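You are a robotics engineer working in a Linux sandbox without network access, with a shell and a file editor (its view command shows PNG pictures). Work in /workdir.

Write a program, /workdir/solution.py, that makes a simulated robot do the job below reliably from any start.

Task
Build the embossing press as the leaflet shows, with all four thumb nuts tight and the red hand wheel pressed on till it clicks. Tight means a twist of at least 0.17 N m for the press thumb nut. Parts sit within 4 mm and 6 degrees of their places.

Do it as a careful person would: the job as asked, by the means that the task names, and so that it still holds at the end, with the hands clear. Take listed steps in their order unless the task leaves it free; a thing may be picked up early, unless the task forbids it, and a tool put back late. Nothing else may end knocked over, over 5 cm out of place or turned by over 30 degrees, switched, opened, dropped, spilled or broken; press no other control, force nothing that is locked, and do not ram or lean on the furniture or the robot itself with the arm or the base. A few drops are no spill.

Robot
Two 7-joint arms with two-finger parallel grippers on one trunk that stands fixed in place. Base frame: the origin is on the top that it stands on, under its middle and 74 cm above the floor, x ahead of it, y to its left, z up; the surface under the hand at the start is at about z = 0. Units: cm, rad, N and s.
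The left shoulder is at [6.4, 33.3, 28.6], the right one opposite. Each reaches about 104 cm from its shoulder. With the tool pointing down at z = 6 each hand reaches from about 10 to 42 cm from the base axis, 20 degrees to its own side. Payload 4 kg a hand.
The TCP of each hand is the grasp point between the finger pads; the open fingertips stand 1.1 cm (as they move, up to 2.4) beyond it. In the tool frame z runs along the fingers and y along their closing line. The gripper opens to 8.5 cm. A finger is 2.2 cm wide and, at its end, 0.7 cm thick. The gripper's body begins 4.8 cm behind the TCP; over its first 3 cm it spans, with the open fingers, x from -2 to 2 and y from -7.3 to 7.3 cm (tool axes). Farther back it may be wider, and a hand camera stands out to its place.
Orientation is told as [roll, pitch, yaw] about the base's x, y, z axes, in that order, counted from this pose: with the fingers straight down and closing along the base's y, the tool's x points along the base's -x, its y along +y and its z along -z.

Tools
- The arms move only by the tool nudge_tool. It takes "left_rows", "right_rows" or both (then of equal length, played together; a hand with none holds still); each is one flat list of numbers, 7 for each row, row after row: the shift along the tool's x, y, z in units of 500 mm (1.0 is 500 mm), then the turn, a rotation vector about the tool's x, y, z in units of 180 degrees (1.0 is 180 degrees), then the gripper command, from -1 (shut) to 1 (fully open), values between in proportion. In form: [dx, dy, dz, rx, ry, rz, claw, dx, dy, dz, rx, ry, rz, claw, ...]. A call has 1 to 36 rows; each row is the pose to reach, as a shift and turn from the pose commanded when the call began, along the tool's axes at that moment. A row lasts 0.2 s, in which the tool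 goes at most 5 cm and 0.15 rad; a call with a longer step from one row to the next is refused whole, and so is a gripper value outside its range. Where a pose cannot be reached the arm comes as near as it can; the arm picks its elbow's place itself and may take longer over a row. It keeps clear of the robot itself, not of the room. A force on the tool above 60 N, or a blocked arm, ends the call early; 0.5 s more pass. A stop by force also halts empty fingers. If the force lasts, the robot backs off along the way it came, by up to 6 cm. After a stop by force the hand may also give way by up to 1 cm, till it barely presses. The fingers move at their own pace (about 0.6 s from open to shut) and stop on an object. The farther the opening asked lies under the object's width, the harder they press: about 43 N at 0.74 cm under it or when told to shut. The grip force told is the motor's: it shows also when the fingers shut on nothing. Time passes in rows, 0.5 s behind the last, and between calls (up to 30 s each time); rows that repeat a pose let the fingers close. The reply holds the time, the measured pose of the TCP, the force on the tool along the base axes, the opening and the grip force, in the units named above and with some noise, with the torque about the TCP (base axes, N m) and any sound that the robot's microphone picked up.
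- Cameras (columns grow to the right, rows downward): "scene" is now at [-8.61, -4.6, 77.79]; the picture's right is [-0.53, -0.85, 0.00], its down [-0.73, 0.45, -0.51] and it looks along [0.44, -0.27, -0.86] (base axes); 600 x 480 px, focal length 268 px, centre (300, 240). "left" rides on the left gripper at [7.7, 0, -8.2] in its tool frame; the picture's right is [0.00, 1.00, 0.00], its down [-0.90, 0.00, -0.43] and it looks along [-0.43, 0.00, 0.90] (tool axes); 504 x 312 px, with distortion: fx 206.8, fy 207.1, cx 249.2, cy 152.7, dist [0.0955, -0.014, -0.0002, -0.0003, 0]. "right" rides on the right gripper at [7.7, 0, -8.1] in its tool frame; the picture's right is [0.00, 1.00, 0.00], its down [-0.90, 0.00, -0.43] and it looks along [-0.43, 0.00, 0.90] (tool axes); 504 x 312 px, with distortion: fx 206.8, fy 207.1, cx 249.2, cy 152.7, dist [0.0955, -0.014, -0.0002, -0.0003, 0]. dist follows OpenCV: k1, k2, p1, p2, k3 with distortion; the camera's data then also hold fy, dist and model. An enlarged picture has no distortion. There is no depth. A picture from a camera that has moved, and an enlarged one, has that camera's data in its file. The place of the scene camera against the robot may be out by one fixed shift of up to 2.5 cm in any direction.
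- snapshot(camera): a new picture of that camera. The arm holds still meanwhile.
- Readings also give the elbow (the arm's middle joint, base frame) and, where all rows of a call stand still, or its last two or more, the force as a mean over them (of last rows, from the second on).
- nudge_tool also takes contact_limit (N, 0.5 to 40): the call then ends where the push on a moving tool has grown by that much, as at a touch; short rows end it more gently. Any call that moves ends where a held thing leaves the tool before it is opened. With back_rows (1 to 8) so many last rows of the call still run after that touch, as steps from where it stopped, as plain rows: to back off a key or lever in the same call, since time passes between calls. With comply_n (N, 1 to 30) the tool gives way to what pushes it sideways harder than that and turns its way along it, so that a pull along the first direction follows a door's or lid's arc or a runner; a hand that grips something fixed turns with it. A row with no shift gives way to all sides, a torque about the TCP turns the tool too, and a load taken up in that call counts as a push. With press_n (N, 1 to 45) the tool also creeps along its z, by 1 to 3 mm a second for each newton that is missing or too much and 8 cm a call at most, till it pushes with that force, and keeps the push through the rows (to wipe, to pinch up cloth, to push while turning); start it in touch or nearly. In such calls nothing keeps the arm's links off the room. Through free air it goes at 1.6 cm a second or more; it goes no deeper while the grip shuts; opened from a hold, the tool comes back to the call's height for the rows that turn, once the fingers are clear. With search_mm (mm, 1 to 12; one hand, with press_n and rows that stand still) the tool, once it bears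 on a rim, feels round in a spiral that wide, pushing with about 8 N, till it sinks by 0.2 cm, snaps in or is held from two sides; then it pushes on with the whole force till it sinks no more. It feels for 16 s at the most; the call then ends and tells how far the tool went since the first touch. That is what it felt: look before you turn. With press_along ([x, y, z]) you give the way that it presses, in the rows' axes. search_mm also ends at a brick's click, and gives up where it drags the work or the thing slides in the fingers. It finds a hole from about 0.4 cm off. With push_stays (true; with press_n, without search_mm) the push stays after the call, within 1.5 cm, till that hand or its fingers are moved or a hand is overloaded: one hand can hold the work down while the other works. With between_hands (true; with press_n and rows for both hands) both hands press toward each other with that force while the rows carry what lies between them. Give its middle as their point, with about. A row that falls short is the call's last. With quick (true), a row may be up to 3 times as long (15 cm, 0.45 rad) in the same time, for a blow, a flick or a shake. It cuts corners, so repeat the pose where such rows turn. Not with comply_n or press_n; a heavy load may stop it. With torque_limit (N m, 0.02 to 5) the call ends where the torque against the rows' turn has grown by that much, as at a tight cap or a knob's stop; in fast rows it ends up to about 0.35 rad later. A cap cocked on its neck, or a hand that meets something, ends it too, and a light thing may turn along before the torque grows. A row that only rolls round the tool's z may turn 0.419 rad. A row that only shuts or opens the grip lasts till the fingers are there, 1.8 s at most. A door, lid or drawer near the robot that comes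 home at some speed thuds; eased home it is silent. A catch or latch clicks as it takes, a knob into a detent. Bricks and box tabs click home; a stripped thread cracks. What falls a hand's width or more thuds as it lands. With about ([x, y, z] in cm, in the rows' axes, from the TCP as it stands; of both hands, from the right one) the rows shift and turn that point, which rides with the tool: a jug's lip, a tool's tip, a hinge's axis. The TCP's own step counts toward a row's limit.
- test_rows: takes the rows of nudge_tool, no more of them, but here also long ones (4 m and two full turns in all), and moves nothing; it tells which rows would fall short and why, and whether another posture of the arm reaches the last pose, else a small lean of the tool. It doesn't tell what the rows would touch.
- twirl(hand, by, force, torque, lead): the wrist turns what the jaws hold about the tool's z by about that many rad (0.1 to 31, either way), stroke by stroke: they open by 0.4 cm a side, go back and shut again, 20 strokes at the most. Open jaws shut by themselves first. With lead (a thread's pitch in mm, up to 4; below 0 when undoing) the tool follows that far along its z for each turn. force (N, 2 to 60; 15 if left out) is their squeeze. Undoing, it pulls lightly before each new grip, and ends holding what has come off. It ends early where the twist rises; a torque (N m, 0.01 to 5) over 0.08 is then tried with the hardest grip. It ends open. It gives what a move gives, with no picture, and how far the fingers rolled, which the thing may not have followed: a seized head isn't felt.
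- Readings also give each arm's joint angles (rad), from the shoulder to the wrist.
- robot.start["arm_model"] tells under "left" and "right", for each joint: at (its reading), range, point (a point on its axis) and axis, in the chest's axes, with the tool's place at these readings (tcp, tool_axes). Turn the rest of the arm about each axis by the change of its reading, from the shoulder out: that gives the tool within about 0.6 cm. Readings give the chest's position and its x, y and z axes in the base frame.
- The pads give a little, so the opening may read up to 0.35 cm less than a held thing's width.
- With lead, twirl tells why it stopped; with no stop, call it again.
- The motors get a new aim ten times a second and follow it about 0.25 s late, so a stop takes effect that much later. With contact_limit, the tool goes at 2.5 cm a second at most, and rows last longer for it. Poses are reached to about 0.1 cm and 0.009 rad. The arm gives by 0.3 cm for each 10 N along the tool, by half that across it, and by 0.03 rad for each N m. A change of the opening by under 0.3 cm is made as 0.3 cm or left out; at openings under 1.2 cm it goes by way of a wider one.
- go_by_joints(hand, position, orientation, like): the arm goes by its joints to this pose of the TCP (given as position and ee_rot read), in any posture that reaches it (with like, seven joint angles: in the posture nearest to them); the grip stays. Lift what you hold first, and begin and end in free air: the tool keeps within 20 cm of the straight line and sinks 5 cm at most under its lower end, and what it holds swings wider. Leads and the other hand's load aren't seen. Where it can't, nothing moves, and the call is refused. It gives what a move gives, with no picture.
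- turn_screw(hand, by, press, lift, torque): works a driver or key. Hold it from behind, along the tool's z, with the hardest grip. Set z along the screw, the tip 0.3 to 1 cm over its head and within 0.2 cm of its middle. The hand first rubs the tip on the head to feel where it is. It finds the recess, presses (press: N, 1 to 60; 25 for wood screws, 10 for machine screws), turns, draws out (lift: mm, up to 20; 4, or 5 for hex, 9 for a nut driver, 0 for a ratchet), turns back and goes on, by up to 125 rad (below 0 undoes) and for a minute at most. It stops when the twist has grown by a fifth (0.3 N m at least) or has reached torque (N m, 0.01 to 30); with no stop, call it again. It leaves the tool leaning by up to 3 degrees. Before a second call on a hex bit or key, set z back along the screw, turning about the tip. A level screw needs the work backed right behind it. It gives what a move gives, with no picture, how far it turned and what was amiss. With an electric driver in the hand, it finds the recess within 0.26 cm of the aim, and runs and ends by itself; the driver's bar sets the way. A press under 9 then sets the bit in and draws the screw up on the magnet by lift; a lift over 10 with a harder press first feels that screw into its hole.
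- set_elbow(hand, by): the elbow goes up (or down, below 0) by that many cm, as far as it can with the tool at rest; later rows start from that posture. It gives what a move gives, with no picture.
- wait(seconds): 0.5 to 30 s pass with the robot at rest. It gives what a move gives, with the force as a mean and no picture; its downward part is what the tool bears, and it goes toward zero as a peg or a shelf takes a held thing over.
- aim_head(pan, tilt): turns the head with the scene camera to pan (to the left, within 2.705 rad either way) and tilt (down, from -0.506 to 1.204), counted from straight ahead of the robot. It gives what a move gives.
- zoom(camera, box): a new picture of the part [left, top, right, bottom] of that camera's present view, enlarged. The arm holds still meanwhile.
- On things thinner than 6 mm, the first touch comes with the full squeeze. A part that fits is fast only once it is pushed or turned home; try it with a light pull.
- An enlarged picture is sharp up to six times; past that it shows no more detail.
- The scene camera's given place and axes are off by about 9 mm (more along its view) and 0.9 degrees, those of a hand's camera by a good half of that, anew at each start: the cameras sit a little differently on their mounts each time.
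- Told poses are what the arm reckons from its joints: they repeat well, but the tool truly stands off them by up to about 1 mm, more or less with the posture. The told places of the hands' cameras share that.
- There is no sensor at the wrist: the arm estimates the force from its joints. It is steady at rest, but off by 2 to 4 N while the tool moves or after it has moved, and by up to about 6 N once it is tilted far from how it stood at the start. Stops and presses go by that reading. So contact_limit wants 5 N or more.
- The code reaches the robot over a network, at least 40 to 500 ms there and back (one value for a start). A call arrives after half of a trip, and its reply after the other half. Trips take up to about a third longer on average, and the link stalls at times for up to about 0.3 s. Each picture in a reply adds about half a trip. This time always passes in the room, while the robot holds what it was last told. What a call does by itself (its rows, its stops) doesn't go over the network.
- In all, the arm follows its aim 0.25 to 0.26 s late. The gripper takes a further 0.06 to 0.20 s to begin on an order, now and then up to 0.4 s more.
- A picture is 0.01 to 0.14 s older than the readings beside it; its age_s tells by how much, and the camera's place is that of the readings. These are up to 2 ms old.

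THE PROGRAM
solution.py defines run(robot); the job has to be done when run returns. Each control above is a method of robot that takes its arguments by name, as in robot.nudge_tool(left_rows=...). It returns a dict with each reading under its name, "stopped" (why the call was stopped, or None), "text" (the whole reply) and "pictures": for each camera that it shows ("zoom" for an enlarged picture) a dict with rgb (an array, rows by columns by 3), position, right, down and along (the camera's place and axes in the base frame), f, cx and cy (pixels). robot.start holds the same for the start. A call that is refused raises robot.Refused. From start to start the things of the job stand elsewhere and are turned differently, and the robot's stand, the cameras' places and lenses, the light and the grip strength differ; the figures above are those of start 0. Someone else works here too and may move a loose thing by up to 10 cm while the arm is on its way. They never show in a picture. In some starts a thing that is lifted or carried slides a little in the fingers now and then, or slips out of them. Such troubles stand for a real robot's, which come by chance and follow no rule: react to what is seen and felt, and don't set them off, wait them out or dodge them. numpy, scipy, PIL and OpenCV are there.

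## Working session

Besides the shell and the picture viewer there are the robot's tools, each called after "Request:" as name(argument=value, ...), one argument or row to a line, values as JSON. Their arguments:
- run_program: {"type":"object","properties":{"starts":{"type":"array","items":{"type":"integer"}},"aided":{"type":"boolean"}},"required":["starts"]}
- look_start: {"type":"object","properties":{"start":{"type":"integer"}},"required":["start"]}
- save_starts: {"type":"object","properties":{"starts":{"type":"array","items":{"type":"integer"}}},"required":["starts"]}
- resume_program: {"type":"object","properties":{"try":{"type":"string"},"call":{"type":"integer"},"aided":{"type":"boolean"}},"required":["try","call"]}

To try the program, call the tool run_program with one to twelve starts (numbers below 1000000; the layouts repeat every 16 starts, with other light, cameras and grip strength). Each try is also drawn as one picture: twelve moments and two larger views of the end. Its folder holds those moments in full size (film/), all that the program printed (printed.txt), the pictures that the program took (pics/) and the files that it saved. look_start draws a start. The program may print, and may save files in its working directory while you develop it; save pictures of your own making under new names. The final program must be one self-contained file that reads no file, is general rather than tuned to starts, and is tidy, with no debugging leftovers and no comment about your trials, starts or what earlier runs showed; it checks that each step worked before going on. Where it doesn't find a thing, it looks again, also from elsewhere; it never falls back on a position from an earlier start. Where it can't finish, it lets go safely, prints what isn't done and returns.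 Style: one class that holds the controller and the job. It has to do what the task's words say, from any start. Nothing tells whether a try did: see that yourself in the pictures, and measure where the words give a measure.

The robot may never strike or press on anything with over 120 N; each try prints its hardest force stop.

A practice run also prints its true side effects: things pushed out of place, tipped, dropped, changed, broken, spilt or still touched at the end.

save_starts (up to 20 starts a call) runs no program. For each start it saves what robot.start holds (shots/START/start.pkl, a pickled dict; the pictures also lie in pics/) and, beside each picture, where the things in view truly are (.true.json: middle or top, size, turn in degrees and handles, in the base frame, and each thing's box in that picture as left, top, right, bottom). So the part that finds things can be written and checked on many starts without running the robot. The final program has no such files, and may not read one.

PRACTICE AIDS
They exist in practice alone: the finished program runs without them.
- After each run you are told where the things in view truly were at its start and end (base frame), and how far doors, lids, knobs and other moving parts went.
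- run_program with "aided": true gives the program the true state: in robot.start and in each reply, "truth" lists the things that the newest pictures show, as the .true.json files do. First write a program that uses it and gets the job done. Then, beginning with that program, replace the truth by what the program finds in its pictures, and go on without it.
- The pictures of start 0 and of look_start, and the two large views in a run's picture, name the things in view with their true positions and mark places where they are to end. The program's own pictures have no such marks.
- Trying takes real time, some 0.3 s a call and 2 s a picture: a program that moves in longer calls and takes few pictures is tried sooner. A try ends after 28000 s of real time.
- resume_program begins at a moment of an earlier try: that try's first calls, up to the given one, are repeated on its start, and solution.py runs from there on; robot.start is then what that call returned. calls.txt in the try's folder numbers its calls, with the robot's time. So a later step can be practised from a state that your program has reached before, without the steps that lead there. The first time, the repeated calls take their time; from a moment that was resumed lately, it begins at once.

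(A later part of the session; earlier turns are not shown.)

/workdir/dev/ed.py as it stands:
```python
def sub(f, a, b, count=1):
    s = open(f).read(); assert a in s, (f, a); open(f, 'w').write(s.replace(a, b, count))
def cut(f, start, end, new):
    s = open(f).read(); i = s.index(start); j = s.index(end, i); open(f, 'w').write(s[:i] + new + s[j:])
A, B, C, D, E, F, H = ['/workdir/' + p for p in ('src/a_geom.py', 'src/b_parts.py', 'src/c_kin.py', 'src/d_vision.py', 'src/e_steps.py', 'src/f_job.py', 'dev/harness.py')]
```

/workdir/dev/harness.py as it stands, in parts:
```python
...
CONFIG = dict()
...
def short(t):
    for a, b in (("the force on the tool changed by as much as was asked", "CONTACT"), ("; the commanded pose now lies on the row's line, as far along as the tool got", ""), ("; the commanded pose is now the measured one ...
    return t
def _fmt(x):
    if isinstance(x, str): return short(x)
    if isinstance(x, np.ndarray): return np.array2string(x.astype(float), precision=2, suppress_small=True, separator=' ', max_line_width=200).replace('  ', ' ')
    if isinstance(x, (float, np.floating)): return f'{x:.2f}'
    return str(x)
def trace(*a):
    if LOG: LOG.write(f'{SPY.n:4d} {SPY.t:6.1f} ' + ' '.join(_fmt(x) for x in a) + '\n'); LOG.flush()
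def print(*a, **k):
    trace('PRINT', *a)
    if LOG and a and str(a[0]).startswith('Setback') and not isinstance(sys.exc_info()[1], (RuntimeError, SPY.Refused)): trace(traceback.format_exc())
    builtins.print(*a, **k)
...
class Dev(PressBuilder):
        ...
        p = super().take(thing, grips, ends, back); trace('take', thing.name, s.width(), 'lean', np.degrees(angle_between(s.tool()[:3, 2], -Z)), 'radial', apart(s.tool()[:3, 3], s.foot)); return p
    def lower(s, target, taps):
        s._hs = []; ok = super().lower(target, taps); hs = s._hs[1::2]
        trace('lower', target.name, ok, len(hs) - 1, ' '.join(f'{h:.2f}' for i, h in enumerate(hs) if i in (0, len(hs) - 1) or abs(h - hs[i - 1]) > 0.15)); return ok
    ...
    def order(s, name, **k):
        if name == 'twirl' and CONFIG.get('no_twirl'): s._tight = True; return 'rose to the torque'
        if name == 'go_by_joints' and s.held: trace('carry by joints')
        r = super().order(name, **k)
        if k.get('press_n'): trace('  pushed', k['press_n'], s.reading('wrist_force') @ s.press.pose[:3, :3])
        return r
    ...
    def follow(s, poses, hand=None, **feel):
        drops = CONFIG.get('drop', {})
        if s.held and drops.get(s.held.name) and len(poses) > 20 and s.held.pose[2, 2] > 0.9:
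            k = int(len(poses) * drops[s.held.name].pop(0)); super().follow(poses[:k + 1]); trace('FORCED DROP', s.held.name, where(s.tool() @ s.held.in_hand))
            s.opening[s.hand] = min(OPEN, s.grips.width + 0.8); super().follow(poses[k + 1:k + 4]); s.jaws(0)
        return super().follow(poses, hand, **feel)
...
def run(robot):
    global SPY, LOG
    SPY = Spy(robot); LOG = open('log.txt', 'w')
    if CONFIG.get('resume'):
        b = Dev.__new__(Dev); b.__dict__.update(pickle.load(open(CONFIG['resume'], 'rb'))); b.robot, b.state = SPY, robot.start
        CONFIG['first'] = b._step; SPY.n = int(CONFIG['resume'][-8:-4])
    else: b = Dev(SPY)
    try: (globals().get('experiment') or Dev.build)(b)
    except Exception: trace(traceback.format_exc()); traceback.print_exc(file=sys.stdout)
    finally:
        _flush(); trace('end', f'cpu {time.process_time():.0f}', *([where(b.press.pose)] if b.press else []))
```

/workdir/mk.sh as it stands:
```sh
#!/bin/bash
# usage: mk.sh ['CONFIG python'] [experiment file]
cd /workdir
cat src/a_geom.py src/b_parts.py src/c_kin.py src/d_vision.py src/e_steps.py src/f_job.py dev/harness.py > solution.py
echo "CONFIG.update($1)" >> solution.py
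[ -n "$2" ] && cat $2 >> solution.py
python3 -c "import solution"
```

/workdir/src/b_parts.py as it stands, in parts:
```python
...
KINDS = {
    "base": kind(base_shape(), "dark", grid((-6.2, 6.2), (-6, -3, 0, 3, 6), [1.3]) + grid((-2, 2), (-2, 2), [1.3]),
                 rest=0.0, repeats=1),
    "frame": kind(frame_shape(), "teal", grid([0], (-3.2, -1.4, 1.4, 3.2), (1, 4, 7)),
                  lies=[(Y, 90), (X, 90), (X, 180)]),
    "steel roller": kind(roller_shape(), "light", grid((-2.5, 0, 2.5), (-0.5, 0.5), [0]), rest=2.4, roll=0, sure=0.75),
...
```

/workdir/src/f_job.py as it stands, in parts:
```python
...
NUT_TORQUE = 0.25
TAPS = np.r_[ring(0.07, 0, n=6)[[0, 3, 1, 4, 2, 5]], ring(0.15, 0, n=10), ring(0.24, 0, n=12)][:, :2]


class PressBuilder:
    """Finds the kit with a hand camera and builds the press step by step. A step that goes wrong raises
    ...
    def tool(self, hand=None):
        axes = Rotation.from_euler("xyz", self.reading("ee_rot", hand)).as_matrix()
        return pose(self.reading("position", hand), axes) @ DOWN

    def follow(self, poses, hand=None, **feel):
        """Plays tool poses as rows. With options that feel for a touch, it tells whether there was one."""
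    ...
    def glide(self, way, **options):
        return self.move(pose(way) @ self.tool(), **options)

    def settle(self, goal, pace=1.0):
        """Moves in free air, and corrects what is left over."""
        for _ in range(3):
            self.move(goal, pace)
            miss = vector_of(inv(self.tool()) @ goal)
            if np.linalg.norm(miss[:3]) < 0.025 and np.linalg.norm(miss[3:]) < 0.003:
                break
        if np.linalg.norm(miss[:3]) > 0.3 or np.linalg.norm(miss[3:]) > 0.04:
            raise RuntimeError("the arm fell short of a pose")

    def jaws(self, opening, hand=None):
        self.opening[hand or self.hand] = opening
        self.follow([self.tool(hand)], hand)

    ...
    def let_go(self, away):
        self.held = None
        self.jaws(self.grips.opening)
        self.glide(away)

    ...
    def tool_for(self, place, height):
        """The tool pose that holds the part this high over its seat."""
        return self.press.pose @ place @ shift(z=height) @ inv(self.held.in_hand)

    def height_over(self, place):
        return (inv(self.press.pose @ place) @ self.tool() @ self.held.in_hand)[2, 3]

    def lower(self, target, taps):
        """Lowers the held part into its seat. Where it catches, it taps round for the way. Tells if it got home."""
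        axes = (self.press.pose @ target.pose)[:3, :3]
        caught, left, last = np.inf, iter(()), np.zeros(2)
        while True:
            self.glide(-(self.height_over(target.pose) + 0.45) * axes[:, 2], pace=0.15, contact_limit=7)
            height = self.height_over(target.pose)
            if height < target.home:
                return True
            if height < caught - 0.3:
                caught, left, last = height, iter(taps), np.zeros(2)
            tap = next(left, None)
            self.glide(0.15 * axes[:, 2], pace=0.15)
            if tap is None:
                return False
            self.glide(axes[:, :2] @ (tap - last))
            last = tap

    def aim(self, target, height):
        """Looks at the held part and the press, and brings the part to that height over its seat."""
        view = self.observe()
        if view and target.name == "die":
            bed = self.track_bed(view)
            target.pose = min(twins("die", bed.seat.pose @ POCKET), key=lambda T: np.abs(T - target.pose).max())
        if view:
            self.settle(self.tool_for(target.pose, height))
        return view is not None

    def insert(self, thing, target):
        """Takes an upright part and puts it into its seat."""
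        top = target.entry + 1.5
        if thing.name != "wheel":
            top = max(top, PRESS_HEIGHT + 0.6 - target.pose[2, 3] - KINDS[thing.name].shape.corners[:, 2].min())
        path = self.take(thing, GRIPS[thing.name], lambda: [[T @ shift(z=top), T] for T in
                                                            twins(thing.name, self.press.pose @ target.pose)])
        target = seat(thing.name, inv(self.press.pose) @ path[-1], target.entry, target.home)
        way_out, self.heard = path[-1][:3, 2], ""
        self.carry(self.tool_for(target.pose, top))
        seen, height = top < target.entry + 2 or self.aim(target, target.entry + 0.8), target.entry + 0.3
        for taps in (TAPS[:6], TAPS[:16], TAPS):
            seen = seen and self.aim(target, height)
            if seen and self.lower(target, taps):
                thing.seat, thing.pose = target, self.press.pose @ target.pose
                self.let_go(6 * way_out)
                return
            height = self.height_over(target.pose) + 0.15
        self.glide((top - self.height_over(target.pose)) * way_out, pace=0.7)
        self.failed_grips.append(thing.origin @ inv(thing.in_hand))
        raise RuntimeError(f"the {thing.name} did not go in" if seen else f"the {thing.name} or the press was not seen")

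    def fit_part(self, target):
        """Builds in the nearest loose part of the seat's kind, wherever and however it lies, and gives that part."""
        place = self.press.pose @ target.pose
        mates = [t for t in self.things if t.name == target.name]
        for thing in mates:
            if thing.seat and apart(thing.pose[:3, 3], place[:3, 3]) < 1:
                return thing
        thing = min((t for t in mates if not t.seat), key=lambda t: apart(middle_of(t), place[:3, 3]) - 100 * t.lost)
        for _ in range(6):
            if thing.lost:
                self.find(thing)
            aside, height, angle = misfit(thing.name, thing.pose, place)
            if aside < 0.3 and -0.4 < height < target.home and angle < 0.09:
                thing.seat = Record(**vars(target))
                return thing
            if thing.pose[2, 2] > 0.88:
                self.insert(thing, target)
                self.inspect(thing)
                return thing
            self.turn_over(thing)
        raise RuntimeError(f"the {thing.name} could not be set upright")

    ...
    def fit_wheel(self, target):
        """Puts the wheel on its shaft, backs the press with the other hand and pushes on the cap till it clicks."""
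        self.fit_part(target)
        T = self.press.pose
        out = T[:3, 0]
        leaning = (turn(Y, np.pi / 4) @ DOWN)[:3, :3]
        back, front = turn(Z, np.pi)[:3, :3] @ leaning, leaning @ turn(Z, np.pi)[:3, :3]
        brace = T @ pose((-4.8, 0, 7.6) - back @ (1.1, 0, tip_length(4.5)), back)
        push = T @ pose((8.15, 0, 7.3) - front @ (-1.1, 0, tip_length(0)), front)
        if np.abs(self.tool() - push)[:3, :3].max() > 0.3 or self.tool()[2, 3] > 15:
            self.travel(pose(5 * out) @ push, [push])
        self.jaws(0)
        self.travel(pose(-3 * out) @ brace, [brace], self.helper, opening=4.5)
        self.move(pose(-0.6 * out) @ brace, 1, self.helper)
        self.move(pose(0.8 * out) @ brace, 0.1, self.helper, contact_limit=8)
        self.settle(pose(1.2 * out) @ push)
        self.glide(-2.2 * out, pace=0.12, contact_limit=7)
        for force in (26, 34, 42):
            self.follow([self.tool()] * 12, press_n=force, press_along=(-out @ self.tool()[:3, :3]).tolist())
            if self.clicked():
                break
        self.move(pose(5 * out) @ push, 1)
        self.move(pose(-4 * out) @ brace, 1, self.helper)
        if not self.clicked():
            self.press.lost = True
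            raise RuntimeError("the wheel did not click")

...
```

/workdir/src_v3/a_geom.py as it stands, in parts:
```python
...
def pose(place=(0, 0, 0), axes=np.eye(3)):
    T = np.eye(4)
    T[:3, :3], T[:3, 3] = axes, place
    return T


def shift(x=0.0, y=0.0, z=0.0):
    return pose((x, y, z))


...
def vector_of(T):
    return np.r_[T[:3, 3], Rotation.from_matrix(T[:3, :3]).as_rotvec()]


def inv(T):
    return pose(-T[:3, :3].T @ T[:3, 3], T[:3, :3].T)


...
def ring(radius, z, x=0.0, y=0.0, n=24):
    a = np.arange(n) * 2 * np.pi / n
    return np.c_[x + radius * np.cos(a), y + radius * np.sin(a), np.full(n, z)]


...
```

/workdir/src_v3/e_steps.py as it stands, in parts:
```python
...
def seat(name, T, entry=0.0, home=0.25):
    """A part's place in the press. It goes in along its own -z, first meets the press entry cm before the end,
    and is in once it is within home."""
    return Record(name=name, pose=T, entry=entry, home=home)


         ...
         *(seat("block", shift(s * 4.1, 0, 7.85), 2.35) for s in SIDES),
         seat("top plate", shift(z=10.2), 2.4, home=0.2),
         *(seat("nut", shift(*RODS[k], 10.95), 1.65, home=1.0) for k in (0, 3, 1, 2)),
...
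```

```bash
cd /workdir && grep -v "track " runs/021_start60/log.txt | cut -c1-330
```

```text
 288  566.0   recheck top plate trust [1.05 0.39] score 1.05 [ 0.01 -0.01 -0. ]
 296  579.0 take top plate 1.01 lean 23.09 radial 21.12
 317  617.3 TRIAL rub (0, 0, 0) True  |h0.40 F[-2. -2. -1.] pre0.37 F[-2. -4. 3.] r0.06:0.36,4 r0.12:0.36,4 r0.18:0.21,-2 |h-0.03 F[-0. -3. 1.] moved [-0.01 0.04 0. ] slid [-0.  0.01 0. ]
 333  647.7 TRIAL rub (0.12, 0, 0) True  |h0.36 F[-1. -4. -4.] pre0.33 F[-2. -6. -0.] r0.06:0.31,1 r0.12:0.31,2 r0.18:0.33,2 r0.24:0.17,-4 |h0.02 F[-0. -4. -3.] moved [ 0.  -0.01 -0. ] slid [-0. 0. 0.]
 355  691.8 TRIAL rub (-0.12, 0, 0) False  |h2.41 F[-1. -2. -1.] pre2.37 F[-1. -3. 3.] r0.06:2.35,4 r0.12:2.35,3 r0.18:2.21,-2 |h0.44 F[-2. -2. -2.] pre0.44 F[-6. -2. 2.] r0.06:0.42,2 r0.12:0.41,2 r0.18:0.39,3 r0.24:0.36,3 r0.3:0.36,3 moved [ 0.  -0.01 -0. ] slid [-0. 0. -0.]
 375  730.1 TRIAL rub (0, 0.15, 0) True  |h2.37 F[-1. -2. 0.] pre2.37 F[-1. -3. 3.] r0.06:2.37,3 r0.12:2.28,-1 |h0.42 F[-2. 1. -3.] pre0.42 F[-4. 1. 1.] r0.06:0.41,1 r0.12:0.38,0 r0.18:0.37,0 r0.24:0.25,-4 |h-0.02 F[-4. 2. -2.] moved [-0.01 0.02 0. ] slid [ 0. -0. -0.]
 397  772.0 TRIAL rub (0, -0.15, 0) False  |h2.37 F[-1. -1. -0.] pre2.36 F[-1. -2. 3.] r0.06:2.38,4 r0.12:2.38,4 r0.18:2.13,-2 |h1.17 F[-3. -6. -1.] pre1.03 F[-2. -7. -0.] r0.06:1.01,-1 r0.12:1.04,-2 r0.18:1.04,-2 r0.24:1.04,-2 r0.3:1.04,-2 moved [-0.  -0.03 -0. ] slid [-0.01 -0.  0. ]
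 418  814.0 TRIAL rub (0, 0, 0.015) True  |h2.32 F[-2. -2. -0.] pre2.32 F[-2. -2. 2.] r0.06:2.32,3 r0.12:2.21,-2 |h0.41 F[-3. -2. -0.] pre0.35 F[-4. -2. 3.] r0.06:0.36,3 r0.12:0.35,4 r0.18:0.35,4 r0.24:0.35,4 r0.3:0.17,-3 |h-0.06 F[-1. -3. -0.] moved [ 0.01 0.01 -0. ] slid [-0. -0. -0.]
 437  849.4 TRIAL rub (0, 0, -0.015) True  |h2.36 F[-1. -2. 1.] pre2.36 F[-1. -2. 3.] r0.06:2.35,3 r0.12:2.23,-2 |h0.34 F[-2. -3. -2.] pre0.29 F[-3. -3. 2.] r0.06:0.29,4 r0.12:0.28,4 r0.18:0.15,-2 |h0.03 F[-1. -3. -1.] moved [0.01 0.02 0. ] slid [ 0.  -0.01 -0. ]
 451  873.9 TRIAL rub (0.2, 0.15, 0.008) True  |h0.38 F[-3. -1. 0.] pre0.38 F[-3. -1. 3.] r0.06:0.38,3 r0.12:0.22,-3 |h-0.07 F[-2. -1. 0.] moved [ 0.  -0.01 -0. ] slid [-0. 0. 0.]
 460  888.5 # nudge_tool | the right tool went since the first touch: [-0.03, 0.19, -2.41] / row 3: it sank and bears again, or is held from two sides
 460  888.5   pushed 10 [-2.47 -1.81 -0.2 ]
 464  894.1 TRIAL search (0, 0, 0) True  |h2.39 s-0.06 |h-0.04 moved [-0.01 0.01 0. ] slid [-0.01 -0.  0. ]
 473  918.1 # nudge_tool | the right tool went since the first touch: [-0.06, 0.11, -0.37] / row 3: it sank and bears again, or is held from two sides
 473  918.1   pushed 10 [-0.82 -2.45 -0.3 ]
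 477  923.7 TRIAL search (0.12, 0, 0) True  |h0.38 s-0.10 |h-0.06 moved [ 0.  -0.02 0. ] slid [-0.02 -0.01 0. ]
 486  938.2 # nudge_tool | the right tool went since the first touch: [-0.07, 0.24, -2.42] / row 3: it sank and bears again, or is held from two sides
 486  938.2   pushed 10 [-1.46 -1.71 -1.2 ]
 490  943.8 TRIAL search (-0.12, 0, 0) True  |h2.35 s-0.07 |h-0.07 moved [ 0.03 -0.01 -0. ] slid [-0.01 -0.01 0. ]
 499  958.7 # nudge_tool | the right tool went since the first touch: [0.18, 0.14, -2.42] / row 3: it sank and bears again, or is held from two sides
 499  958.7   pushed 10 [-2.1 -3.37 -0.2 ]
 503  964.2 TRIAL search (0, 0.15, 0) True  |h2.36 s-0.07 |h-0.07 moved [-0.02 -0.01 0. ] slid [-0.01 -0.  0. ]
 511  978.6 # nudge_tool | the right tool went since the first touch: [0.06, 0.12, -2.21] / row 3: it sank and bears again, or is held from two sides
 511  978.6   pushed 10 [-2.39 -2.41 0.5 ]
 514  990.8 # nudge_tool | the right tool went since the first touch: [-0.16, -0.06, -0.25] / row 3: it sank and bears again, or is held from two sides
 514  990.8   pushed 10 [-3.03 -2.72 -1. ]
 518  996.6 TRIAL search (0, -0.15, 0) True  |h2.37 s0.19 |h0.21 s-0.09 |h-0.10 moved [-0. -0. 0.] slid [-0.05 -0.02 0.02]
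 527 1012.0 # nudge_tool | the right tool went since the first touch: [-0.02, 0.0, -2.19] / row 3: it sank and bears again, or is held from two sides
 527 1012.0   pushed 10 [-2.89 -1.83 -0.3 ]
 531 1017.8 TRIAL search (0, 0, 0.015) True  |h2.32 s0.14 |h0.01 moved [ 0.01 0.02 -0. ] slid [ 0.01 -0.01 -0. ]
 540 1032.4 # nudge_tool | the right tool went since the first touch: [0.06, 0.07, -2.37] / row 3: it sank and bears again, or is held from two sides
 540 1032.4   pushed 10 [-1.44 -2.12 0.2 ]
 544 1038.0 TRIAL search (0, 0, -0.015) True  |h2.34 s-0.06 |h-0.06 moved [-0.03 -0.03 0. ] slid [-0.01 -0.01 0. ]
 553 1052.5 # nudge_tool | the right tool went since the first touch: [0.06, 0.0, -1.99] / row 3: it sank and bears again, or is held from two sides
 553 1052.5   pushed 10 [-1.34 -1.77 0. ]
 556 1063.0 # nudge_tool | the right tool went since the first touch: [0.1, -0.02, -0.43] / row 3: it sank and bears again, or is held from two sides
 556 1063.0   pushed 10 [-1.64 -2.49 -3.1 ]
 560 1068.7 TRIAL search (0.2, 0.15, 0.008) True  |h2.35 s0.33 |h0.34 s-0.10 |h-0.08 moved [ 0.02 0.02 -0. ] slid [-0.05 -0.01 0.01]
 560 1068.7 end cpu 25 [ 34.89 -42.2   0.  -107.21  0. ]
```

```bash
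cd /workdir && PYTHONPATH=dev python3 - <<'E'
from ed import *
cut(F,'    def lower(self, target, taps):','    def aim(self','''    def lower(self, target):
        """Lowers the held part into its seat. Where it catches, the hand feels round for the way in. Tells whether
        the part got home."""
        down, caught = -(self.press.pose @ target.pose)[:3, 2], np.inf
        while True:
            self.glide((self.height_over(target.pose) + 0.45) * down, pace=0.15, contact_limit=7)
            height = self.height_over(target.pose)
            if height < target.home or height > caught - 0.1:
                return height < target.home
            caught = height
            self.push(down, 10, search_mm=4)
            self.glide(-0.25 * down)

''')
sub(F,'''    def settle(self, goal''','''    def push(self, way, force, **options):
        self.follow([self.tool()] * 12, press_n=force, press_along=(way @ self.tool()[:3, :3]).tolist(), **options)

    def settle(self, goal''')
sub(F,'''            self.follow([self.tool()] * 12, press_n=force, press_along=(-out @ self.tool()[:3, :3]).tolist())
''','''            self.push(-out, force)
''')
sub(F,'''        seen, height = top < target.entry + 2 or self.aim(target, target.entry + 0.8), target.entry + 0.3
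        for taps in (TAPS[:6], TAPS[:16], TAPS):
            seen = seen and self.aim(target, height)
            if seen and self.lower(target, taps):
                thing.seat, thing.pose = target, self.press.pose @ target.pose
                self.let_go(6 * way_out)
                return
            height = self.height_over(target.pose) + 0.15
''','''        seen = top < target.entry + 2 or self.aim(target, target.entry + 0.8)
        for _ in range(3):
            seen = seen and self.aim(target, target.entry + 0.3)
            if not seen:
                break
            if self.lower(target):
                thing.seat, thing.pose = target, self.press.pose @ target.pose
                self.let_go(6 * way_out)
                return
            self.glide((target.entry + 0.8 - self.height_over(target.pose)) * way_out, pace=0.4)
''')
sub(F,'''TAPS = np.r_[ring(0.07, 0, n=6)[[0, 3, 1, 4, 2, 5]], ring(0.15, 0, n=10), ring(0.24, 0, n=12)][:, :2]
''','')
cut(H,'    def lower(s, target, taps):','    def height_over','''    def lower(s, target):
        def once(tag):
            s._hs = []; ok = PressBuilder.lower(s, target); hs = s._hs[1::2]
            trace(tag, target.name, ok, len(hs) - 1, ' '.join(f'{h:.2f}' for h in hs)); return ok
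        for r in CONFIG.get('trials', []):
            a = np.random.default_rng(s.robot.n).uniform(0, 7); off = r * np.array([np.cos(a), np.sin(a)]); P = s.press.pose; H = s.held.in_hand
            s.settle(s.tool_for(target.pose @ shift(*off), target.entry + 0.3)); once(f'TRIAL {r} {_fmt(off)}')
            s.glide((target.entry + 0.8 - s.height_over(target.pose)) * (s.press.pose @ target.pose)[:3, 2], pace=0.4); s.aim(target, target.entry + 0.3)
            trace('   moved', vector_of(inv(P) @ s.press.pose)[[0, 1, 5]], 'slid', vector_of(s.held.in_hand @ inv(H))[[0, 2, 4]])
        return once('lower')
''')
sub(H,"        if k.get('press_n'): trace(","        if k.get('press_n') and not k.get('search_mm'): trace(")
sub(H,"""("stopped in ", "")""","""("stopped in ", ""), ("it sank and bears again, or is held from two sides", "SANK"), ("tool went since the first touch", "")""")
E
./mk.sh "keep=True,no_twirl=True,trials=[0.15,0.3]"
```

```text
(no output)
```

Request:
run_program(
  starts=[57,61,65,67],
)

```text
start 57: the program ran to its end; ended at 1836 s after 845 calls; force stops 0; side effects: none; picture: runs/022_start57/film.png
truly, at the start (base frame, cm): embossing press base middle [20.5, -39.2, 6.3], turned -14.0 degrees; teal side frame middle [19.5, -70.8, 5.0], turned 92.0 degrees; teal side frame middle [19.4, -65.3, 5.0], turned 92.0 degrees; orange pressure block middle [22.1, -57.7, 1.7], turned 92.0 degrees; steel roller middle [28.8, -62.9, 2.4], turned 108.0 degrees; black drive roller middle [36.3, -62.6, 2.4], turned -98.0 degrees; white press bed middle [33.8, -19.1, 1.9], turned 98.0 degrees; brass star die middle [38.3, -11.2, 1.6], turned 98.0 degrees; teal top plate middle [19.5, -17.7, 2.1], turned 98.0 degrees; press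 thumb nut middle [16.5, -6.7, 1.3], turned 98.0 degrees; press thumb nut middle [22.2, -5.9, 1.3], turned 98.0 degrees; press thumb nut middle [28.0, -5.2, 1.3], turned 98.0 degrees; press thumb nut middle [33.7, -4.4, 1.3], turned 98.0 degrees; red hand wheel middle [29.7, -11.6, 1.7], turned 98.0 degrees; press roller tray middle [27.8, -63.0, 0.9], turned 92.0 degrees; press bed tray middle [28.4, -13.0, 0.8], turned 98.0 degrees
truly, at the end (base frame, cm): embossing press base middle [35.0, -39.4, 6.3], turned -102.0 degrees; teal side frame middle [34.2, -43.4, 5.8], turned 78.0 degrees; teal side frame middle [35.9, -35.4, 5.8], turned 78.0 degrees; black drive roller middle [34.8, -40.5, 7.3], turned -12.0 degrees; white press bed middle [34.9, -39.4, 5.3], turned -103.0 degrees; brass star die middle [30.0, -38.3, 5.5], turned 77.0 degrees; teal top plate middle [35.0, -39.4, 11.7], turned 78.0 degrees; press thumb nut middle [16.5, -6.7, 1.3], turned 98.0 degrees; press thumb nut middle [31.6, -42.8, 12.2], turned 10.0 degrees; press thumb nut middle [33.3, -34.8, 12.2], turned 55.0 degrees; press thumb nut middle [36.7, -44.0, 12.2], turned 21.0 degrees; red hand wheel middle [29.7, -11.6, 1.7], turned 98.0 degrees; press roller tray middle [27.8, -63.0, 0.9], turned 92.0 degrees; press bed tray middle [28.4, -13.0, 0.8], turned 98.0 degrees; iron type holder middle [6.0, -64.0, 1.1], turned 90.0 degrees
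Setback: the nut slipped out of the fingers.
Setback: the nut is stuck.
Setback: the nut is stuck.
Setback: the nut is stuck.
Setback: the nut is stuck.
Setback: the nut is stuck.
Setback: the nut is stuck.
Setback: the nut is stuck.
Not done: fit the nut, fit the nut, fit the wheel.

start 61: the program ran to its end; ended at 1687 s after 851 calls; force stops 0; side effects: none; picture: runs/022_start61/film.png
truly, at the start (base frame, cm): embossing press base middle [24.3, -38.6, 6.3], turned -90.0 degrees; teal side frame middle [19.3, -71.3, 5.0], turned 83.0 degrees; orange pressure block middle [23.9, -58.8, 1.7], turned 83.0 degrees; steel roller middle [29.7, -65.1, 2.4], turned 99.0 degrees; black drive roller middle [37.1, -65.9, 2.4], turned -107.0 degrees; white press bed middle [29.8, -19.4, 1.9], turned 76.0 degrees; brass star die middle [36.9, -13.7, 1.6], turned 76.0 degrees; teal top plate middle [17.0, -12.7, 2.1], turned 76.0 degrees; press thumb nut middle [18.4, -1.4, 1.3], turned 76.0 degrees; press thumb nut middle [24.0, -2.8, 1.3], turned 76.0 degrees; press thumb nut middle [29.6, -4.3, 1.3], turned 76.0 degrees; press thumb nut middle [35.2, -5.7, 1.3], turned 76.0 degrees; red hand wheel middle [28.9, -10.9, 1.7], turned 76.0 degrees; press roller tray middle [28.7, -64.9, 0.9], turned 83.0 degrees; press bed tray middle [27.1, -11.7, 0.8], turned 76.0 degrees
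truly, at the end (base frame, cm): embossing press base middle [35.0, -40.3, 6.3], turned -96.0 degrees; teal side frame middle [34.6, -44.4, 5.8], turned 84.0 degrees; orange pressure block middle [34.6, -44.4, 9.0], turned 84.0 degrees; teal side frame middle [35.4, -36.2, 5.8], turned 84.0 degrees; steel roller middle [35.0, -40.2, 3.3], turned 174.0 degrees; white press bed middle [35.0, -40.3, 5.3], turned -96.0 degrees; brass star die middle [29.9, -39.8, 5.5], turned 84.0 degrees; teal top plate middle [35.0, -40.3, 11.7], turned 84.0 degrees; press thumb nut middle [38.0, -36.5, 12.2], turned 10.0 degrees; press thumb nut middle [32.0, -44.1, 12.2], turned -20.0 degrees; press thumb nut middle [37.1, -44.6, 12.2], turned 10.0 degrees; press thumb nut middle [32.8, -36.0, 12.2], turned 30.0 degrees; red hand wheel middle [34.4, -46.8, 7.3], turned 174.0 degrees; press roller tray middle [28.8, -64.9, 0.9], turned 83.0 degrees; press bed tray middle [27.1, -11.7, 0.8], turned 76.0 degrees; iron type holder middle [6.0, -64.0, 1.1], turned 90.0 degrees
Setback: the nut slipped out of the fingers.
The press is built.

start 65: the program ran to its end; ended at 1764 s after 831 calls; force stops 0; side effects: none; picture: runs/022_start65/film.png
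truly, at the start (base frame, cm): embossing press base middle [24.5, -36.4, 6.3], turned 22.0 degrees; teal side frame middle [21.7, -72.8, 5.0], turned 91.0 degrees; orange pressure block middle [18.9, -59.8, 1.7], turned 91.0 degrees; teal side frame middle [21.6, -67.3, 5.0], turned 91.0 degrees; orange pressure block middle [24.4, -59.7, 1.7], turned 91.0 degrees; steel roller middle [31.0, -65.1, 2.4], turned 107.0 degrees; black drive roller middle [38.5, -64.9, 2.4], turned -99.0 degrees; white press bed middle [28.9, -16.5, 1.9], turned 89.0 degrees; brass star die middle [34.5, -9.3, 1.6], turned 89.0 degrees; teal top plate middle [14.9, -13.0, 2.1], turned 89.0 degrees; press thumb nut middle [13.6, -1.7, 1.3], turned 89.0 degrees; press thumb nut middle [19.4, -1.8, 1.3], turned 89.0 degrees; press thumb nut middle [25.2, -1.9, 1.3], turned 89.0 degrees; press thumb nut middle [31.0, -1.9, 1.3], turned 89.0 degrees; red hand wheel middle [26.0, -8.5, 1.7], turned 89.0 degrees; iron type holder middle [6.0, -64.0, 1.1], turned 90.0 degrees
truly, at the end (base frame, cm): embossing press base middle [35.4, -39.0, 6.3], turned -103.0 degrees; teal side frame middle [34.5, -43.1, 5.8], turned 78.0 degrees; orange pressure block middle [34.5, -43.1, 9.0], turned 78.0 degrees; teal side frame middle [36.3, -35.0, 5.8], turned 77.0 degrees; steel roller middle [35.4, -39.0, 3.3], turned -13.0 degrees; white press bed middle [35.4, -39.1, 5.3], turned -103.0 degrees; brass star die middle [30.4, -37.9, 5.5], turned 77.0 degrees; teal top plate middle [35.4, -39.0, 11.7], turned 77.0 degrees; press thumb nut middle [38.8, -35.6, 12.2], turned 16.0 degrees; press thumb nut middle [31.9, -42.5, 12.2], turned 17.0 degrees; press thumb nut middle [36.9, -43.6, 12.2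], turned 16.0 degrees; press thumb nut middle [33.8, -34.5, 12.2], turned 46.0 degrees; red hand wheel middle [33.9, -45.5, 7.3], turned 167.0 degrees; press roller tray middle [30.1, -65.1, 0.9], turned 91.0 degrees; press bed tray middle [24.5, -9.7, 0.8], turned 89.0 degrees; iron type holder middle [6.0, -64.0, 1.1], turned 90.0 degrees
The press is built.

start 67: the program ran to its end; ended at 1759 s after 853 calls; force stops 0; side effects: none; picture: runs/022_start67/film.png
truly, at the start (base frame, cm): embossing press base middle [26.6, -41.2, 6.3], turned 107.0 degrees; teal side frame middle [21.6, -72.5, 5.0], turned 90.0 degrees; orange pressure block middle [19.0, -59.5, 1.7], turned 90.0 degrees; teal side frame middle [21.5, -67.0, 5.0], turned 90.0 degrees; orange pressure block middle [24.5, -59.5, 1.7], turned 90.0 degrees; steel roller middle [31.0, -65.0, 2.4], turned 106.0 degrees; black drive roller middle [38.5, -64.8, 2.4], turned -100.0 degrees; white press bed middle [32.7, -21.9, 1.9], turned 91.0 degrees; brass star die middle [38.0, -14.5, 1.6], turned 91.0 degrees; teal top plate middle [18.6, -18.9, 2.1], turned 91.0 degrees; press thumb nut middle [16.9, -7.7, 1.3], turned 91.0 degrees; press thumb nut middle [22.7, -7.5, 1.3], turned 91.0 degrees; press thumb nut middle [28.5, -7.4, 1.3], turned 91.0 degrees; press thumb nut middle [34.3, -7.3, 1.3], turned 91.0 degrees; red hand wheel middle [29.5, -14.0, 1.7], turned 91.0 degrees; iron type holder middle [6.0, -64.0, 1.1], turned 90.0 degrees
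truly, at the end (base frame, cm): embossing press base middle [35.1, -40.6, 6.3], turned -104.0 degrees; teal side frame middle [34.1, -44.6, 5.8], turned 76.0 degrees; orange pressure block middle [34.1, -44.5, 9.0], turned 76.0 degrees; teal side frame middle [36.1, -36.6, 5.8], turned 75.0 degrees; steel roller middle [35.1, -40.5, 3.3], turned 166.0 degrees; white press bed middle [35.0, -40.5, 5.3], turned -104.0 degrees; brass star die middle [30.1, -39.3, 5.5], turned 76.0 degrees; teal top plate middle [35.2, -40.5, 11.9], turned 76.0 degrees; press thumb nut middle [38.6, -37.2, 12.2], turned -6.0 degrees; press thumb nut middle [31.6, -43.9, 12.2], turned 17.0 degrees; press thumb nut middle [36.6, -45.2, 12.2], turned 18.0 degrees; press thumb nut middle [33.6, -35.9, 12.2], turned 39.0 degrees; red hand wheel middle [33.4, -46.9, 7.3], turned 165.0 degrees; press roller tray middle [30.0, -65.0, 0.9], turned 90.0 degrees; press bed tray middle [28.0, -15.2, 0.8], turned 91.0 degrees; iron type holder middle [6.0, -64.0, 1.1], turned 90.0 degrees
Setback: the jaws missed the block.
The press is built.
```

```bash
cd /workdir && for s in 57 61 65 67; do echo "--- $s"; grep -E "TRIAL| lower |moved|Setback|left the tool|row [0-9]+: " runs/022_start$s/log.txt | grep -v "SANK" | python3 -c "
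import sys,re
out=''
for l in sys.stdin:
    t=l.split(None,2)[2].strip()
    if t.startswith('moved'):
        v=[float(x) for x in re.findall(r'-?\d+\.\d*',t)]
        if max(map(abs,v))>0.07: out+=' {'+t+'}'
    elif t.startswith('TRIAL'): out+=' | '+re.sub(r'TRIAL (\S+) \[.*?\] \D*? (True|False) \d',r'\1 \2',t).replace(' True','')
    elif t.startswith('lower'): print(t[6:].replace(' True',''),out); out=''
    else: out+=' <<'+t[:150]+'>>'
print(out)"; done
```

```text
--- 57
frame 1 9.10 -0.04  | 0.15 11.15 9.09 -0.07 | 0.3 11.12 -0.06
frame 0 -0.03  | 0.15 11.18 -0.01 | 0.3 11.15 -0.02
steel roller 0 0.04  | 0.15 5.59 0.01 | 0.3 7.02 0.01
bed 0 0.03  | 0.15 0.32 0.02 | 0.3 -0.02
die 0 0.00  | 0.15 0.04 | 0.3 0.01
drive roller 0 -0.01  | 0.15 0.02 | 0.3 2.91 -0.03
block 0 0.05  | 0.15 0.82 0.06 | 0.3 2.11 0.04
block 1 0.88 0.04  | 0.15 1.35 0.06 | 0.3 2.05 0.04
top plate 1 2.34 -0.11  | 0.15 2.41 -0.09 | 0.3 2.36 0.19
nut 0 0.62  | 0.15 0.61 | 0.3 1.61 0.59
nut 1 1.59 0.57  | 0.15 0.64 | 0.3 1.62 0.59
 | 0.15 1.59 0.56 | 0.3 1.57 0.41 <<# nudge_tool | row 7: the held thing left the tool>> <<PRINT Setback: the nut slipped out of the fingers.>> <<PRINT Setback: the nut is stuck.>> <<PRINT Setback: the nut is stuck.>> <<PRINT Setback: the nut is stuck.>> <<PRINT Setback: the nut is stuck.>> <<PRINT Setback: the nut is stuck.>> <<PRINT Setback: the nut is stuck.>> <<PRINT Setback: the nut is stuck.>>
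--- 61
frame 2 11.04 1.62 -0.37  | 0.15 11.13 1.17 -0.18 {moved [ 0.09 -0.11 0.02] slid [-0.13 -0.05 0.02]} | 0.3 -0.13
frame 1 9.10 -0.02  | 0.15 11.13 -0.06 | 0.3 11.11 -0.01 {moved [-0.01 -0.01 -0. ] slid [-0.  0.5 -0. ]}
steel roller 0 0.03  | 0.15 0.01 | 0.3 0.07
bed 0 0.03  | 0.15 0.50 0.05 | 0.3 -0.02
die 0 0.00  | 0.15 0.02 | 0.3 0.44 0.01
drive roller 1 2.95 0.03  | 0.15 3.15 0.06 | 0.3 3.78 0.05 {moved [ 0.08 -0.  0. ] slid [-0. 0. -0.]}
block 1 1.35 0.04  | 0.15 2.04 0.05 | 0.3 2.08 0.05
block 1 1.21 0.04  | 0.15 0.03 | 0.3 1.33 0.03
top plate 1 2.30 -0.07  | 0.15 2.38 0.33 -0.14 {moved [0.01 0.  0. ] slid [-0.16 -0.02 0.03]} | 0.3 2.35 -0.12
nut 0 0.53  | 0.15 1.57 0.53 | 0.3 1.57 0.54
nut 0 0.55  | 0.15 1.61 0.57 | 0.3 1.61 0.57
nut 0 0.54  | 0.15 1.61 0.48 | 0.3 1.52 0.51
nut 0 0.64  <<# nudge_tool | row 5: the held thing left the tool>> <<PRINT Setback: the nut slipped out of the fingers.>> | 0.15 1.70 0.65 | 0.3 1.66 0.60
wheel 0 0.11  | 0.15 1.75 0.04 | 0.3 1.80 0.07

--- 65
frame 1 9.14 0.01  | 0.15 11.15 -0.00 | 0.3 11.15 0.01
frame 2 11.14 9.12 -0.06  | 0.15 11.13 9.15 0.04 | 0.3 0.01
steel roller 0 0.08  | 0.15 0.01 | 0.3 0.00
bed 0 0.05  | 0.15 0.05 | 0.3 0.47 0.03
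die 0 0.11  | 0.15 0.34 0.00 | 0.3 0.37 0.02
drive roller 0 0.01  | 0.15 -0.02 | 0.3 3.76 -0.01
block 0 -0.00  | 0.15 1.97 0.01 | 0.3 2.01 0.02
block 0 0.03  | 0.15 1.34 0.05 | 0.3 1.33 0.02
top plate 1 0.35 -0.06  | 0.15 False 2.36 2.34 | 0.3 2.36 -0.05
nut 0 0.59  | 0.15 1.59 0.59 | 0.3 1.62 0.57
nut 1 1.63 0.62  | 0.15 1.62 0.62 | 0.3 1.68 0.62
nut 0 0.64  | 0.15 1.62 0.62 | 0.3 1.63 0.60
nut 0 0.60  | 0.15 1.60 0.61 | 0.3 1.62 0.61
wheel 0 -0.02  | 0.15 1.69 0.03 | 0.3 1.70 0.01

--- 67
frame 2 8.98 0.86 -0.21  | 0.15 -0.02 | 0.3 11.16 1.81 -0.13 {moved [-0.13 -0.04 -0. ] slid [-0.05 -0.03 0.01]}
frame 1 9.09 -0.06  | 0.15 11.17 0.01 | 0.3 11.16 1.65 -0.15 {moved [-0.  -0.1 -0.02] slid [-0.08 -0.06 -0. ]}
steel roller 0 0.05  | 0.15 0.02 | 0.3 0.03 {moved [ 0.08 -0.05 -0. ] slid [-0.  -0.01 0. ]}
bed 0 0.10  | 0.15 0.06 | 0.3 0.41 0.20
die 0 -0.00  | 0.15 0.07 | 0.3 0.39 0.02
drive roller 0 -0.04  | 0.15 -0.02 | 0.3 2.53 -0.03
block 0 0.01  | 0.15 2.07 -0.02 | 0.3 2.07 1.21 -0.02
block 0 0.01  <<PRINT Setback: the jaws missed the block.>> | 0.15 -0.01 | 0.3 1.31 0.01
top plate 2 2.30 0.31 -0.10  | 0.15 -0.08 | 0.3 2.37 0.14
nut 0 0.60  | 0.15 1.62 0.58 | 0.3 1.60 0.58
nut 0 0.60  | 0.15 1.61 0.59 | 0.3 1.61 0.58
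nut 0 0.57  | 0.15 1.59 0.58 | 0.3 1.59 0.58
nut 0 0.55  | 0.15 1.59 0.56 | 0.3 1.56 0.54
wheel 0 -0.11  <<REFUSED go_by_joints it found no way there; nothing moved>> | 0.15 1.51 -0.09 | 0.3 False 1.62 1.61
```

```bash
cd /workdir && grep -B12 -A22 "nut slipped" runs/022_start57/log.txt | cut -c1-200;  echo; grep -B6 -A12 "nut slipped" runs/022_start61/log.txt | cut -c1-200; echo; awk '/=== 12 /,/=== 13 /' runs/022_start67/log.txt | tail -12 | cut -c1-200;  awk '/=== 3 /,/=== 4 /' runs/022_start61/log.txt | cut -c1-200
```

```text
 662 1430.8 take nut 2.40 lean 0.31 radial 31.67
 664 1435.2 carry by joints
 667 1441.2   track nut trust 1.01 sup [0.77 0.77] [-0.05 0.03 -0.01 0.  -0.  -0. ]
 667 1441.2   track press trust 0.76 sup [0.82 0.82] [ 0.04 -0.02 0.01 -0.  -0.  0. ]
 675 1458.2 # nudge_tool | the right : [-0.28, -0.15, -1.03] / row 12: SANK
 677 1461.5 TRIAL 0.15 [0.01 0.15] nut True 1 1.59 0.56
 679 1463.5   track nut trust 1.08 sup [0.84 0.84] [-0.05 0.03 -0.01 0.  0.  -0. ]
 679 1463.5   track press trust 0.78 sup [0.81 0.81] [ 0.  0.02 0.01 -0.  -0.  -0. ]
 682 1468.4    moved [ 0.  0.02 -0. ] slid [-0.05 -0.01 0. ]
 687 1480.2 # nudge_tool | the right : [-0.05, -0.3, -1.14] / row 12: SANK
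 689 1483.4 TRIAL 0.3 [-0.3  0.05] nut True 1 1.57 0.41
 690 1485.5 # nudge_tool | row 7: the held thing left the tool
 690 1485.5 PRINT Setback: the nut slipped out of the fingers.
 691 1487.2 === 15 fit the nut cpu 87
 691 1487.2 find nut [ 32.09 -42.76 13.48 -71.39  0.39]
 697 1502.7   examine nut [ 32.09 -42.76 13.48 -71.39  0.39] -> [ 31.92 -42.98 11.69 -71.33  0.39] trust 0.98
 697 1502.7 found nut [ 31.92 -42.98 11.69 -71.33  0.39]
 700 1518.4   recheck nut trust [1.] score 1.00 [-0.21 0.03 0. ]
 708 1532.2 take nut 2.20 lean 0.64 radial 27.61
 712 1537.6 PRINT Setback: the nut is stuck.
 713 1539.1 === 15 fit the nut cpu 95
 713 1539.1 find nut [ 31.88 -42.77 11.69 -71.33  0.39]
 719 1554.2   examine nut [ 31.88 -42.77 11.69 -71.33  0.39] -> [ 31.81 -42.94 11.61 -71.18  0.39] trust 1.06
 719 1554.2 found nut [ 31.81 -42.94 11.61 -71.18  0.39]
 722 1572.7   recheck nut trust [0.97] score 0.91 [-0.18 0.06 -0. ]
 730 1586.1 take nut 2.20 lean 0.49 radial 27.56
 734 1591.4 PRINT Setback: the nut is stuck.
 735 1592.9 === 15 fit the nut cpu 104
 735 1592.9 find nut [ 31.81 -42.76 11.61 -71.18  0.39]
 741 1608.4   examine nut [ 31.81 -42.76 11.61 -71.18  0.39] -> [ 31.74 -42.88 11.51 -71.01  0.39] trust 1.04
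 741 1608.4 found nut [ 31.74 -42.88 11.51 -71.01  0.39]
 744 1626.3   recheck nut trust [0.94] score 0.87 [-0.08 0.04 0. ]
 752 1639.4 take nut 2.25 lean 0.21 radial 27.52
 756 1644.8 PRINT Setback: the nut is stuck.
 757 1646.3 === 15 fit the nut cpu 112

 707 1403.9   track press trust 0.90 sup [0.81 0.81] [ 0.  0.01 -0.02 0.  -0.  0. ]
 714 1412.8   track nut trust 0.84 sup [0.34 0.68 0.76] [-0.  0.02 0.57 0.  -0.  -0. ]
 714 1412.8 === 16 fit the nut cpu 89
 718 1421.3   recheck nut trust [0.95] score 0.95 [-0.02 -0.05 -0. ]
 726 1433.1 take nut 2.39 lean 0.11 radial 33.76
 727 1434.5 # nudge_tool | row 5: the held thing left the tool
 727 1434.5 PRINT Setback: the nut slipped out of the fingers.
 728 1436.8 === 16 fit the nut cpu 90
 728 1436.8 find nut [18.43 -1.57 2.07 -0.  0. ]
 734 1450.4   examine nut [18.43 -1.57 2.07 -0.  0. ] -> [18.29 -1.5  0.57 -0.09 5.39] trust 0.86
 734 1450.4 found nut [18.29 -1.5  0.67 -0.09 5.39]
 737 1466.0   recheck nut trust [0.88] score 0.88 [ 0.08 -0.05 -0. ]
 745 1477.8 take nut 2.39 lean 5.39 radial 33.54
 748 1485.9   track nut trust 1.06 sup [0.79 0.79] [-0.15 -0.02 -0.01 -0.  0.  -0. ]
 748 1485.9   track press trust 0.67 sup [0.84 0.83] [ 0.04 0.04 -0.01 0.  -0.  0. ]
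 756 1499.9 # nudge_tool | the right : [-0.2, 0.11, -1.01] / row 12: SANK
 758 1502.6 TRIAL 0.15 [0.09 0.12] nut True 1 1.70 0.65
 760 1504.5   track nut trust 1.17 sup [0.87 0.87] [ 0.03 -0.  0.  0.  0.  0. ]
 760 1504.5   track press trust 0.66 sup [0.83 0.82] [-0.02 -0.  -0.02 0.  -0.  -0. ]

 536 1192.4   track press trust 0.74 sup [0.79 0.79] [ 0.01 0.  0.  -0.  -0.  0. ]
 539 1196.9    moved [0.01 0.  0. ] slid [ 0.02 -0.01 -0. ]
 544 1209.2 # nudge_tool | the right : [0.23, -0.41, -2.21] / row 12: SANK
 546 1212.1 TRIAL 0.3 [0.3 0.04] top plate True 1 2.37 0.14
 548 1214.7   track top plate trust 0.93 sup [0.79 0.79] [-0.01 -0.  -0.01 0.  -0.01 -0. ]
 548 1214.7   track press trust 0.75 sup [0.8 0.8] [ 0.02 -0.02 0.  -0.  -0.  -0. ]
 551 1219.3    moved [ 0.02 -0.02 -0. ] slid [ 0.  -0.01 -0.01]
 553 1225.4 # nudge_tool | the right : [0.05, -0.02, -1.97] / row 12: SANK
 556 1237.0 # nudge_tool | the right : [0.11, -0.03, -0.42] / row 12: SANK
 558 1240.1 lower top plate True 2 2.30 0.31 -0.10
 561 1243.3   track top plate trust 0.93 sup [0.79 0.79] [ 0.04 0.04 -0.04 0.  0.  0. ]
 561 1243.3 === 13 fit the nut cpu 81
  85  210.1 === 3 fit the frame cpu 39
  88  215.2   recheck frame trust [0.95 0.29] score 0.93 [ 0.04 -0.02 -0. ]
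  96  227.5 take frame 7.20 lean 0.11 radial 35.73
  99  235.5   track frame trust 1.06 sup [0.9] [-0.12 -0.1  0.01 0.  -0.01 -0. ]
  99  235.5   track press trust 1.05 sup [0.9] [-0.  0.  -0.01 -0.  0.  -0. ]
 107  253.7 # nudge_tool | the right : [0.14, 0.06, -8.04]
 110  277.5 # nudge_tool | the right : [-0.1, 0.0, -0.16]
 112  280.0 TRIAL 0.15 [0.07 0.14] frame True 2 11.13 1.17 -0.18
 114  287.1   track frame trust 1.05 sup [0.9] [-0.11 -0.02 -0.05 0.  0.02 0. ]
 114  287.1   track press trust 1.06 sup [0.9] [ 0.09 -0.11 -0.01 -0.  0.  0.02]
 117  290.8    moved [ 0.09 -0.11 0.02] slid [-0.13 -0.05 0.02]
 123  312.4 TRIAL 0.3 [ 0.3 -0.05] frame True 0 -0.13
 125  319.5   track frame trust 1.07 sup [0.91] [ 0.01 0.01 -0.03 0.  0.  0. ]
 125  319.5   track press trust 1.03 sup [0.9] [-0.02 -0.02 -0.01 -0.  -0.  0. ]
 128  323.1    moved [-0.02 -0.02 0. ] slid [ 0.01 -0.03 0. ]
 130  335.2 # nudge_tool | the right : [-0.03, 0.15, -7.99]
 133  358.3 # nudge_tool | the right : [0.03, 0.37, -0.26]
 135  360.5 lower frame True 2 11.04 1.62 -0.37
 138  362.9   track frame trust 0.93 sup [0.41 0.79] [ 0.  0.3 -0.03 -0.  0.  0.02]
 138  362.9 === 4 fit the frame cpu 41
```

```bash
cd /workdir && PYTHONPATH=dev python3 - <<'E'
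from ed import *
cut(F,'    def lower(self, target):','    def aim(self','''    def lower(self, target):
        """Lowers the held part into its seat; if it catches, the hand feels round for the way in. Tells whether the
        part got home."""
        down = -(self.press.pose @ target.pose)[:3, 2]
        self.glide((self.height_over(target.pose) + 0.45) * down, pace=0.15, contact_limit=7)
        if self.height_over(target.pose) > target.home:
            self.push(down, 9, search_mm=4)
        if self.height_over(target.pose) < target.home:
            return True
        self.glide(-0.25 * down)
        return False

''')
cut(F,'        seen = top < target.entry + 2 or','        self.glide((top - self.height_over','''        seen, height = top < target.entry + 2 or self.aim(target, target.entry + 0.8), target.entry + 0.3
        for _ in range(5):
            seen = seen and self.aim(target, height)
            if seen and self.lower(target):
                thing.seat, thing.pose = target, self.press.pose @ target.pose
                self.let_go(6 * way_out)
                return
            height = self.height_over(target.pose)
''')
sub(F,'if aside < 0.3 and -0.4 < height < target.home and angle < 0.09:','if aside < 0.6 and -0.5 < height < target.home + 0.1 and angle < 0.09:')
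sub(E,'seat("top plate", shift(z=10.2), 2.4, home=0.2)','seat("top plate", shift(z=10.2), 2.4, home=0.12)')
sub(H,"""hs = s._hs[1::2]
            trace(tag, target.name, ok, len(hs) - 1, ' '.join(f'{h:.2f}' for h in hs))""","""hs = s._hs[1:]; hs = hs[:1] if hs[0] < target.home else hs
            trace(tag, target.name, ok, len(hs) - 1, ' '.join(f'{h:.2f}' for h in hs))""")
E
sed -n '/def insert/,/def centre_bed/p' src/f_job.py
```

```text
    def insert(self, thing, target):
        """Takes an upright part and puts it into its seat."""
        top = target.entry + 1.5
        if thing.name != "wheel":
            top = max(top, PRESS_HEIGHT + 0.6 - target.pose[2, 3] - KINDS[thing.name].shape.corners[:, 2].min())
        path = self.take(thing, GRIPS[thing.name], lambda: [[T @ shift(z=top), T] for T in
                                                            twins(thing.name, self.press.pose @ target.pose)])
        target = seat(thing.name, inv(self.press.pose) @ path[-1], target.entry, target.home)
        way_out, self.heard = path[-1][:3, 2], ""
        self.carry(self.tool_for(target.pose, top))
        seen, height = top < target.entry + 2 or self.aim(target, target.entry + 0.8), target.entry + 0.3
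        for _ in range(5):
            seen = seen and self.aim(target, height)
            if seen and self.lower(target):
                thing.seat, thing.pose = target, self.press.pose @ target.pose
                self.let_go(6 * way_out)
                return
            height = self.height_over(target.pose)
        self.glide((top - self.height_over(target.pose)) * way_out, pace=0.7)
        self.failed_grips.append(thing.origin @ inv(thing.in_hand))
        raise RuntimeError(f"the {thing.name} did not go in" if seen else f"the {thing.name} or the press was not seen")

    def fit_part(self, target):
        """Builds in the nearest loose part of the seat's kind, wherever and however it lies, and gives that part."""
        place = self.press.pose @ target.pose
        mates = [t for t in self.things if t.name == target.name]
        for thing in mates:
            if thing.seat and apart(thing.pose[:3, 3], place[:3, 3]) < 1:
                return thing
        thing = min((t for t in mates if not t.seat), key=lambda t: apart(middle_of(t), place[:3, 3]) - 100 * t.lost)
        for _ in range(6):
            if thing.lost:
                self.find(thing)
            aside, height, angle = misfit(thing.name, thing.pose, place)
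            if aside < 0.6 and -0.5 < height < target.home + 0.1 and angle < 0.09:
                thing.seat = Record(**vars(target))
                return thing
            if thing.pose[2, 2] > 0.88:
                self.insert(thing, target)
                self.inspect(thing)
                return thing
            self.turn_over(thing)
        raise RuntimeError(f"the {thing.name} could not be set upright")

    def centre_bed(self):
```

```bash
cd /workdir && PYTHONPATH=dev python3 - <<'E'
from ed import *
sub(H,"    else: b = Dev(SPY)\n","""    else: b = Dev(SPY)
    if CONFIG.get('random_drops'):
        g = np.random.default_rng(int(abs(robot.start['pictures']['scene']['position'].sum()) * 1e4) + CONFIG.get('seed', 0))
        CONFIG['drop'] = {n: [round(g.uniform(0.1, 1.0), 2)] for n in g.choice(CONFIG.get('drop_kinds', list(KINDS)[1:]), CONFIG['random_drops'], replace=False).tolist()}; trace('DROPS', CONFIG['drop'])
""")
sub(H,"len(poses) > 20 and s.held.pose[2, 2] > 0.9:","len(poses) > 20 and not feel and s.held.origin[2, 2] > 0.9:")
sub(H,"k = int(len(poses) * drops[s.held.name].pop(0));","k = int((len(poses) - 1) * drops[s.held.name].pop(0));")
sub(H,"super().follow(poses[k + 1:k + 4]); s.jaws(0)","super().follow(poses[k + 1:k + 4] or poses[-1:]); s.jaws(0)")
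E
./mk.sh "keep=True,no_twirl=True,random_drops=3"
```

```text
(no output)
```

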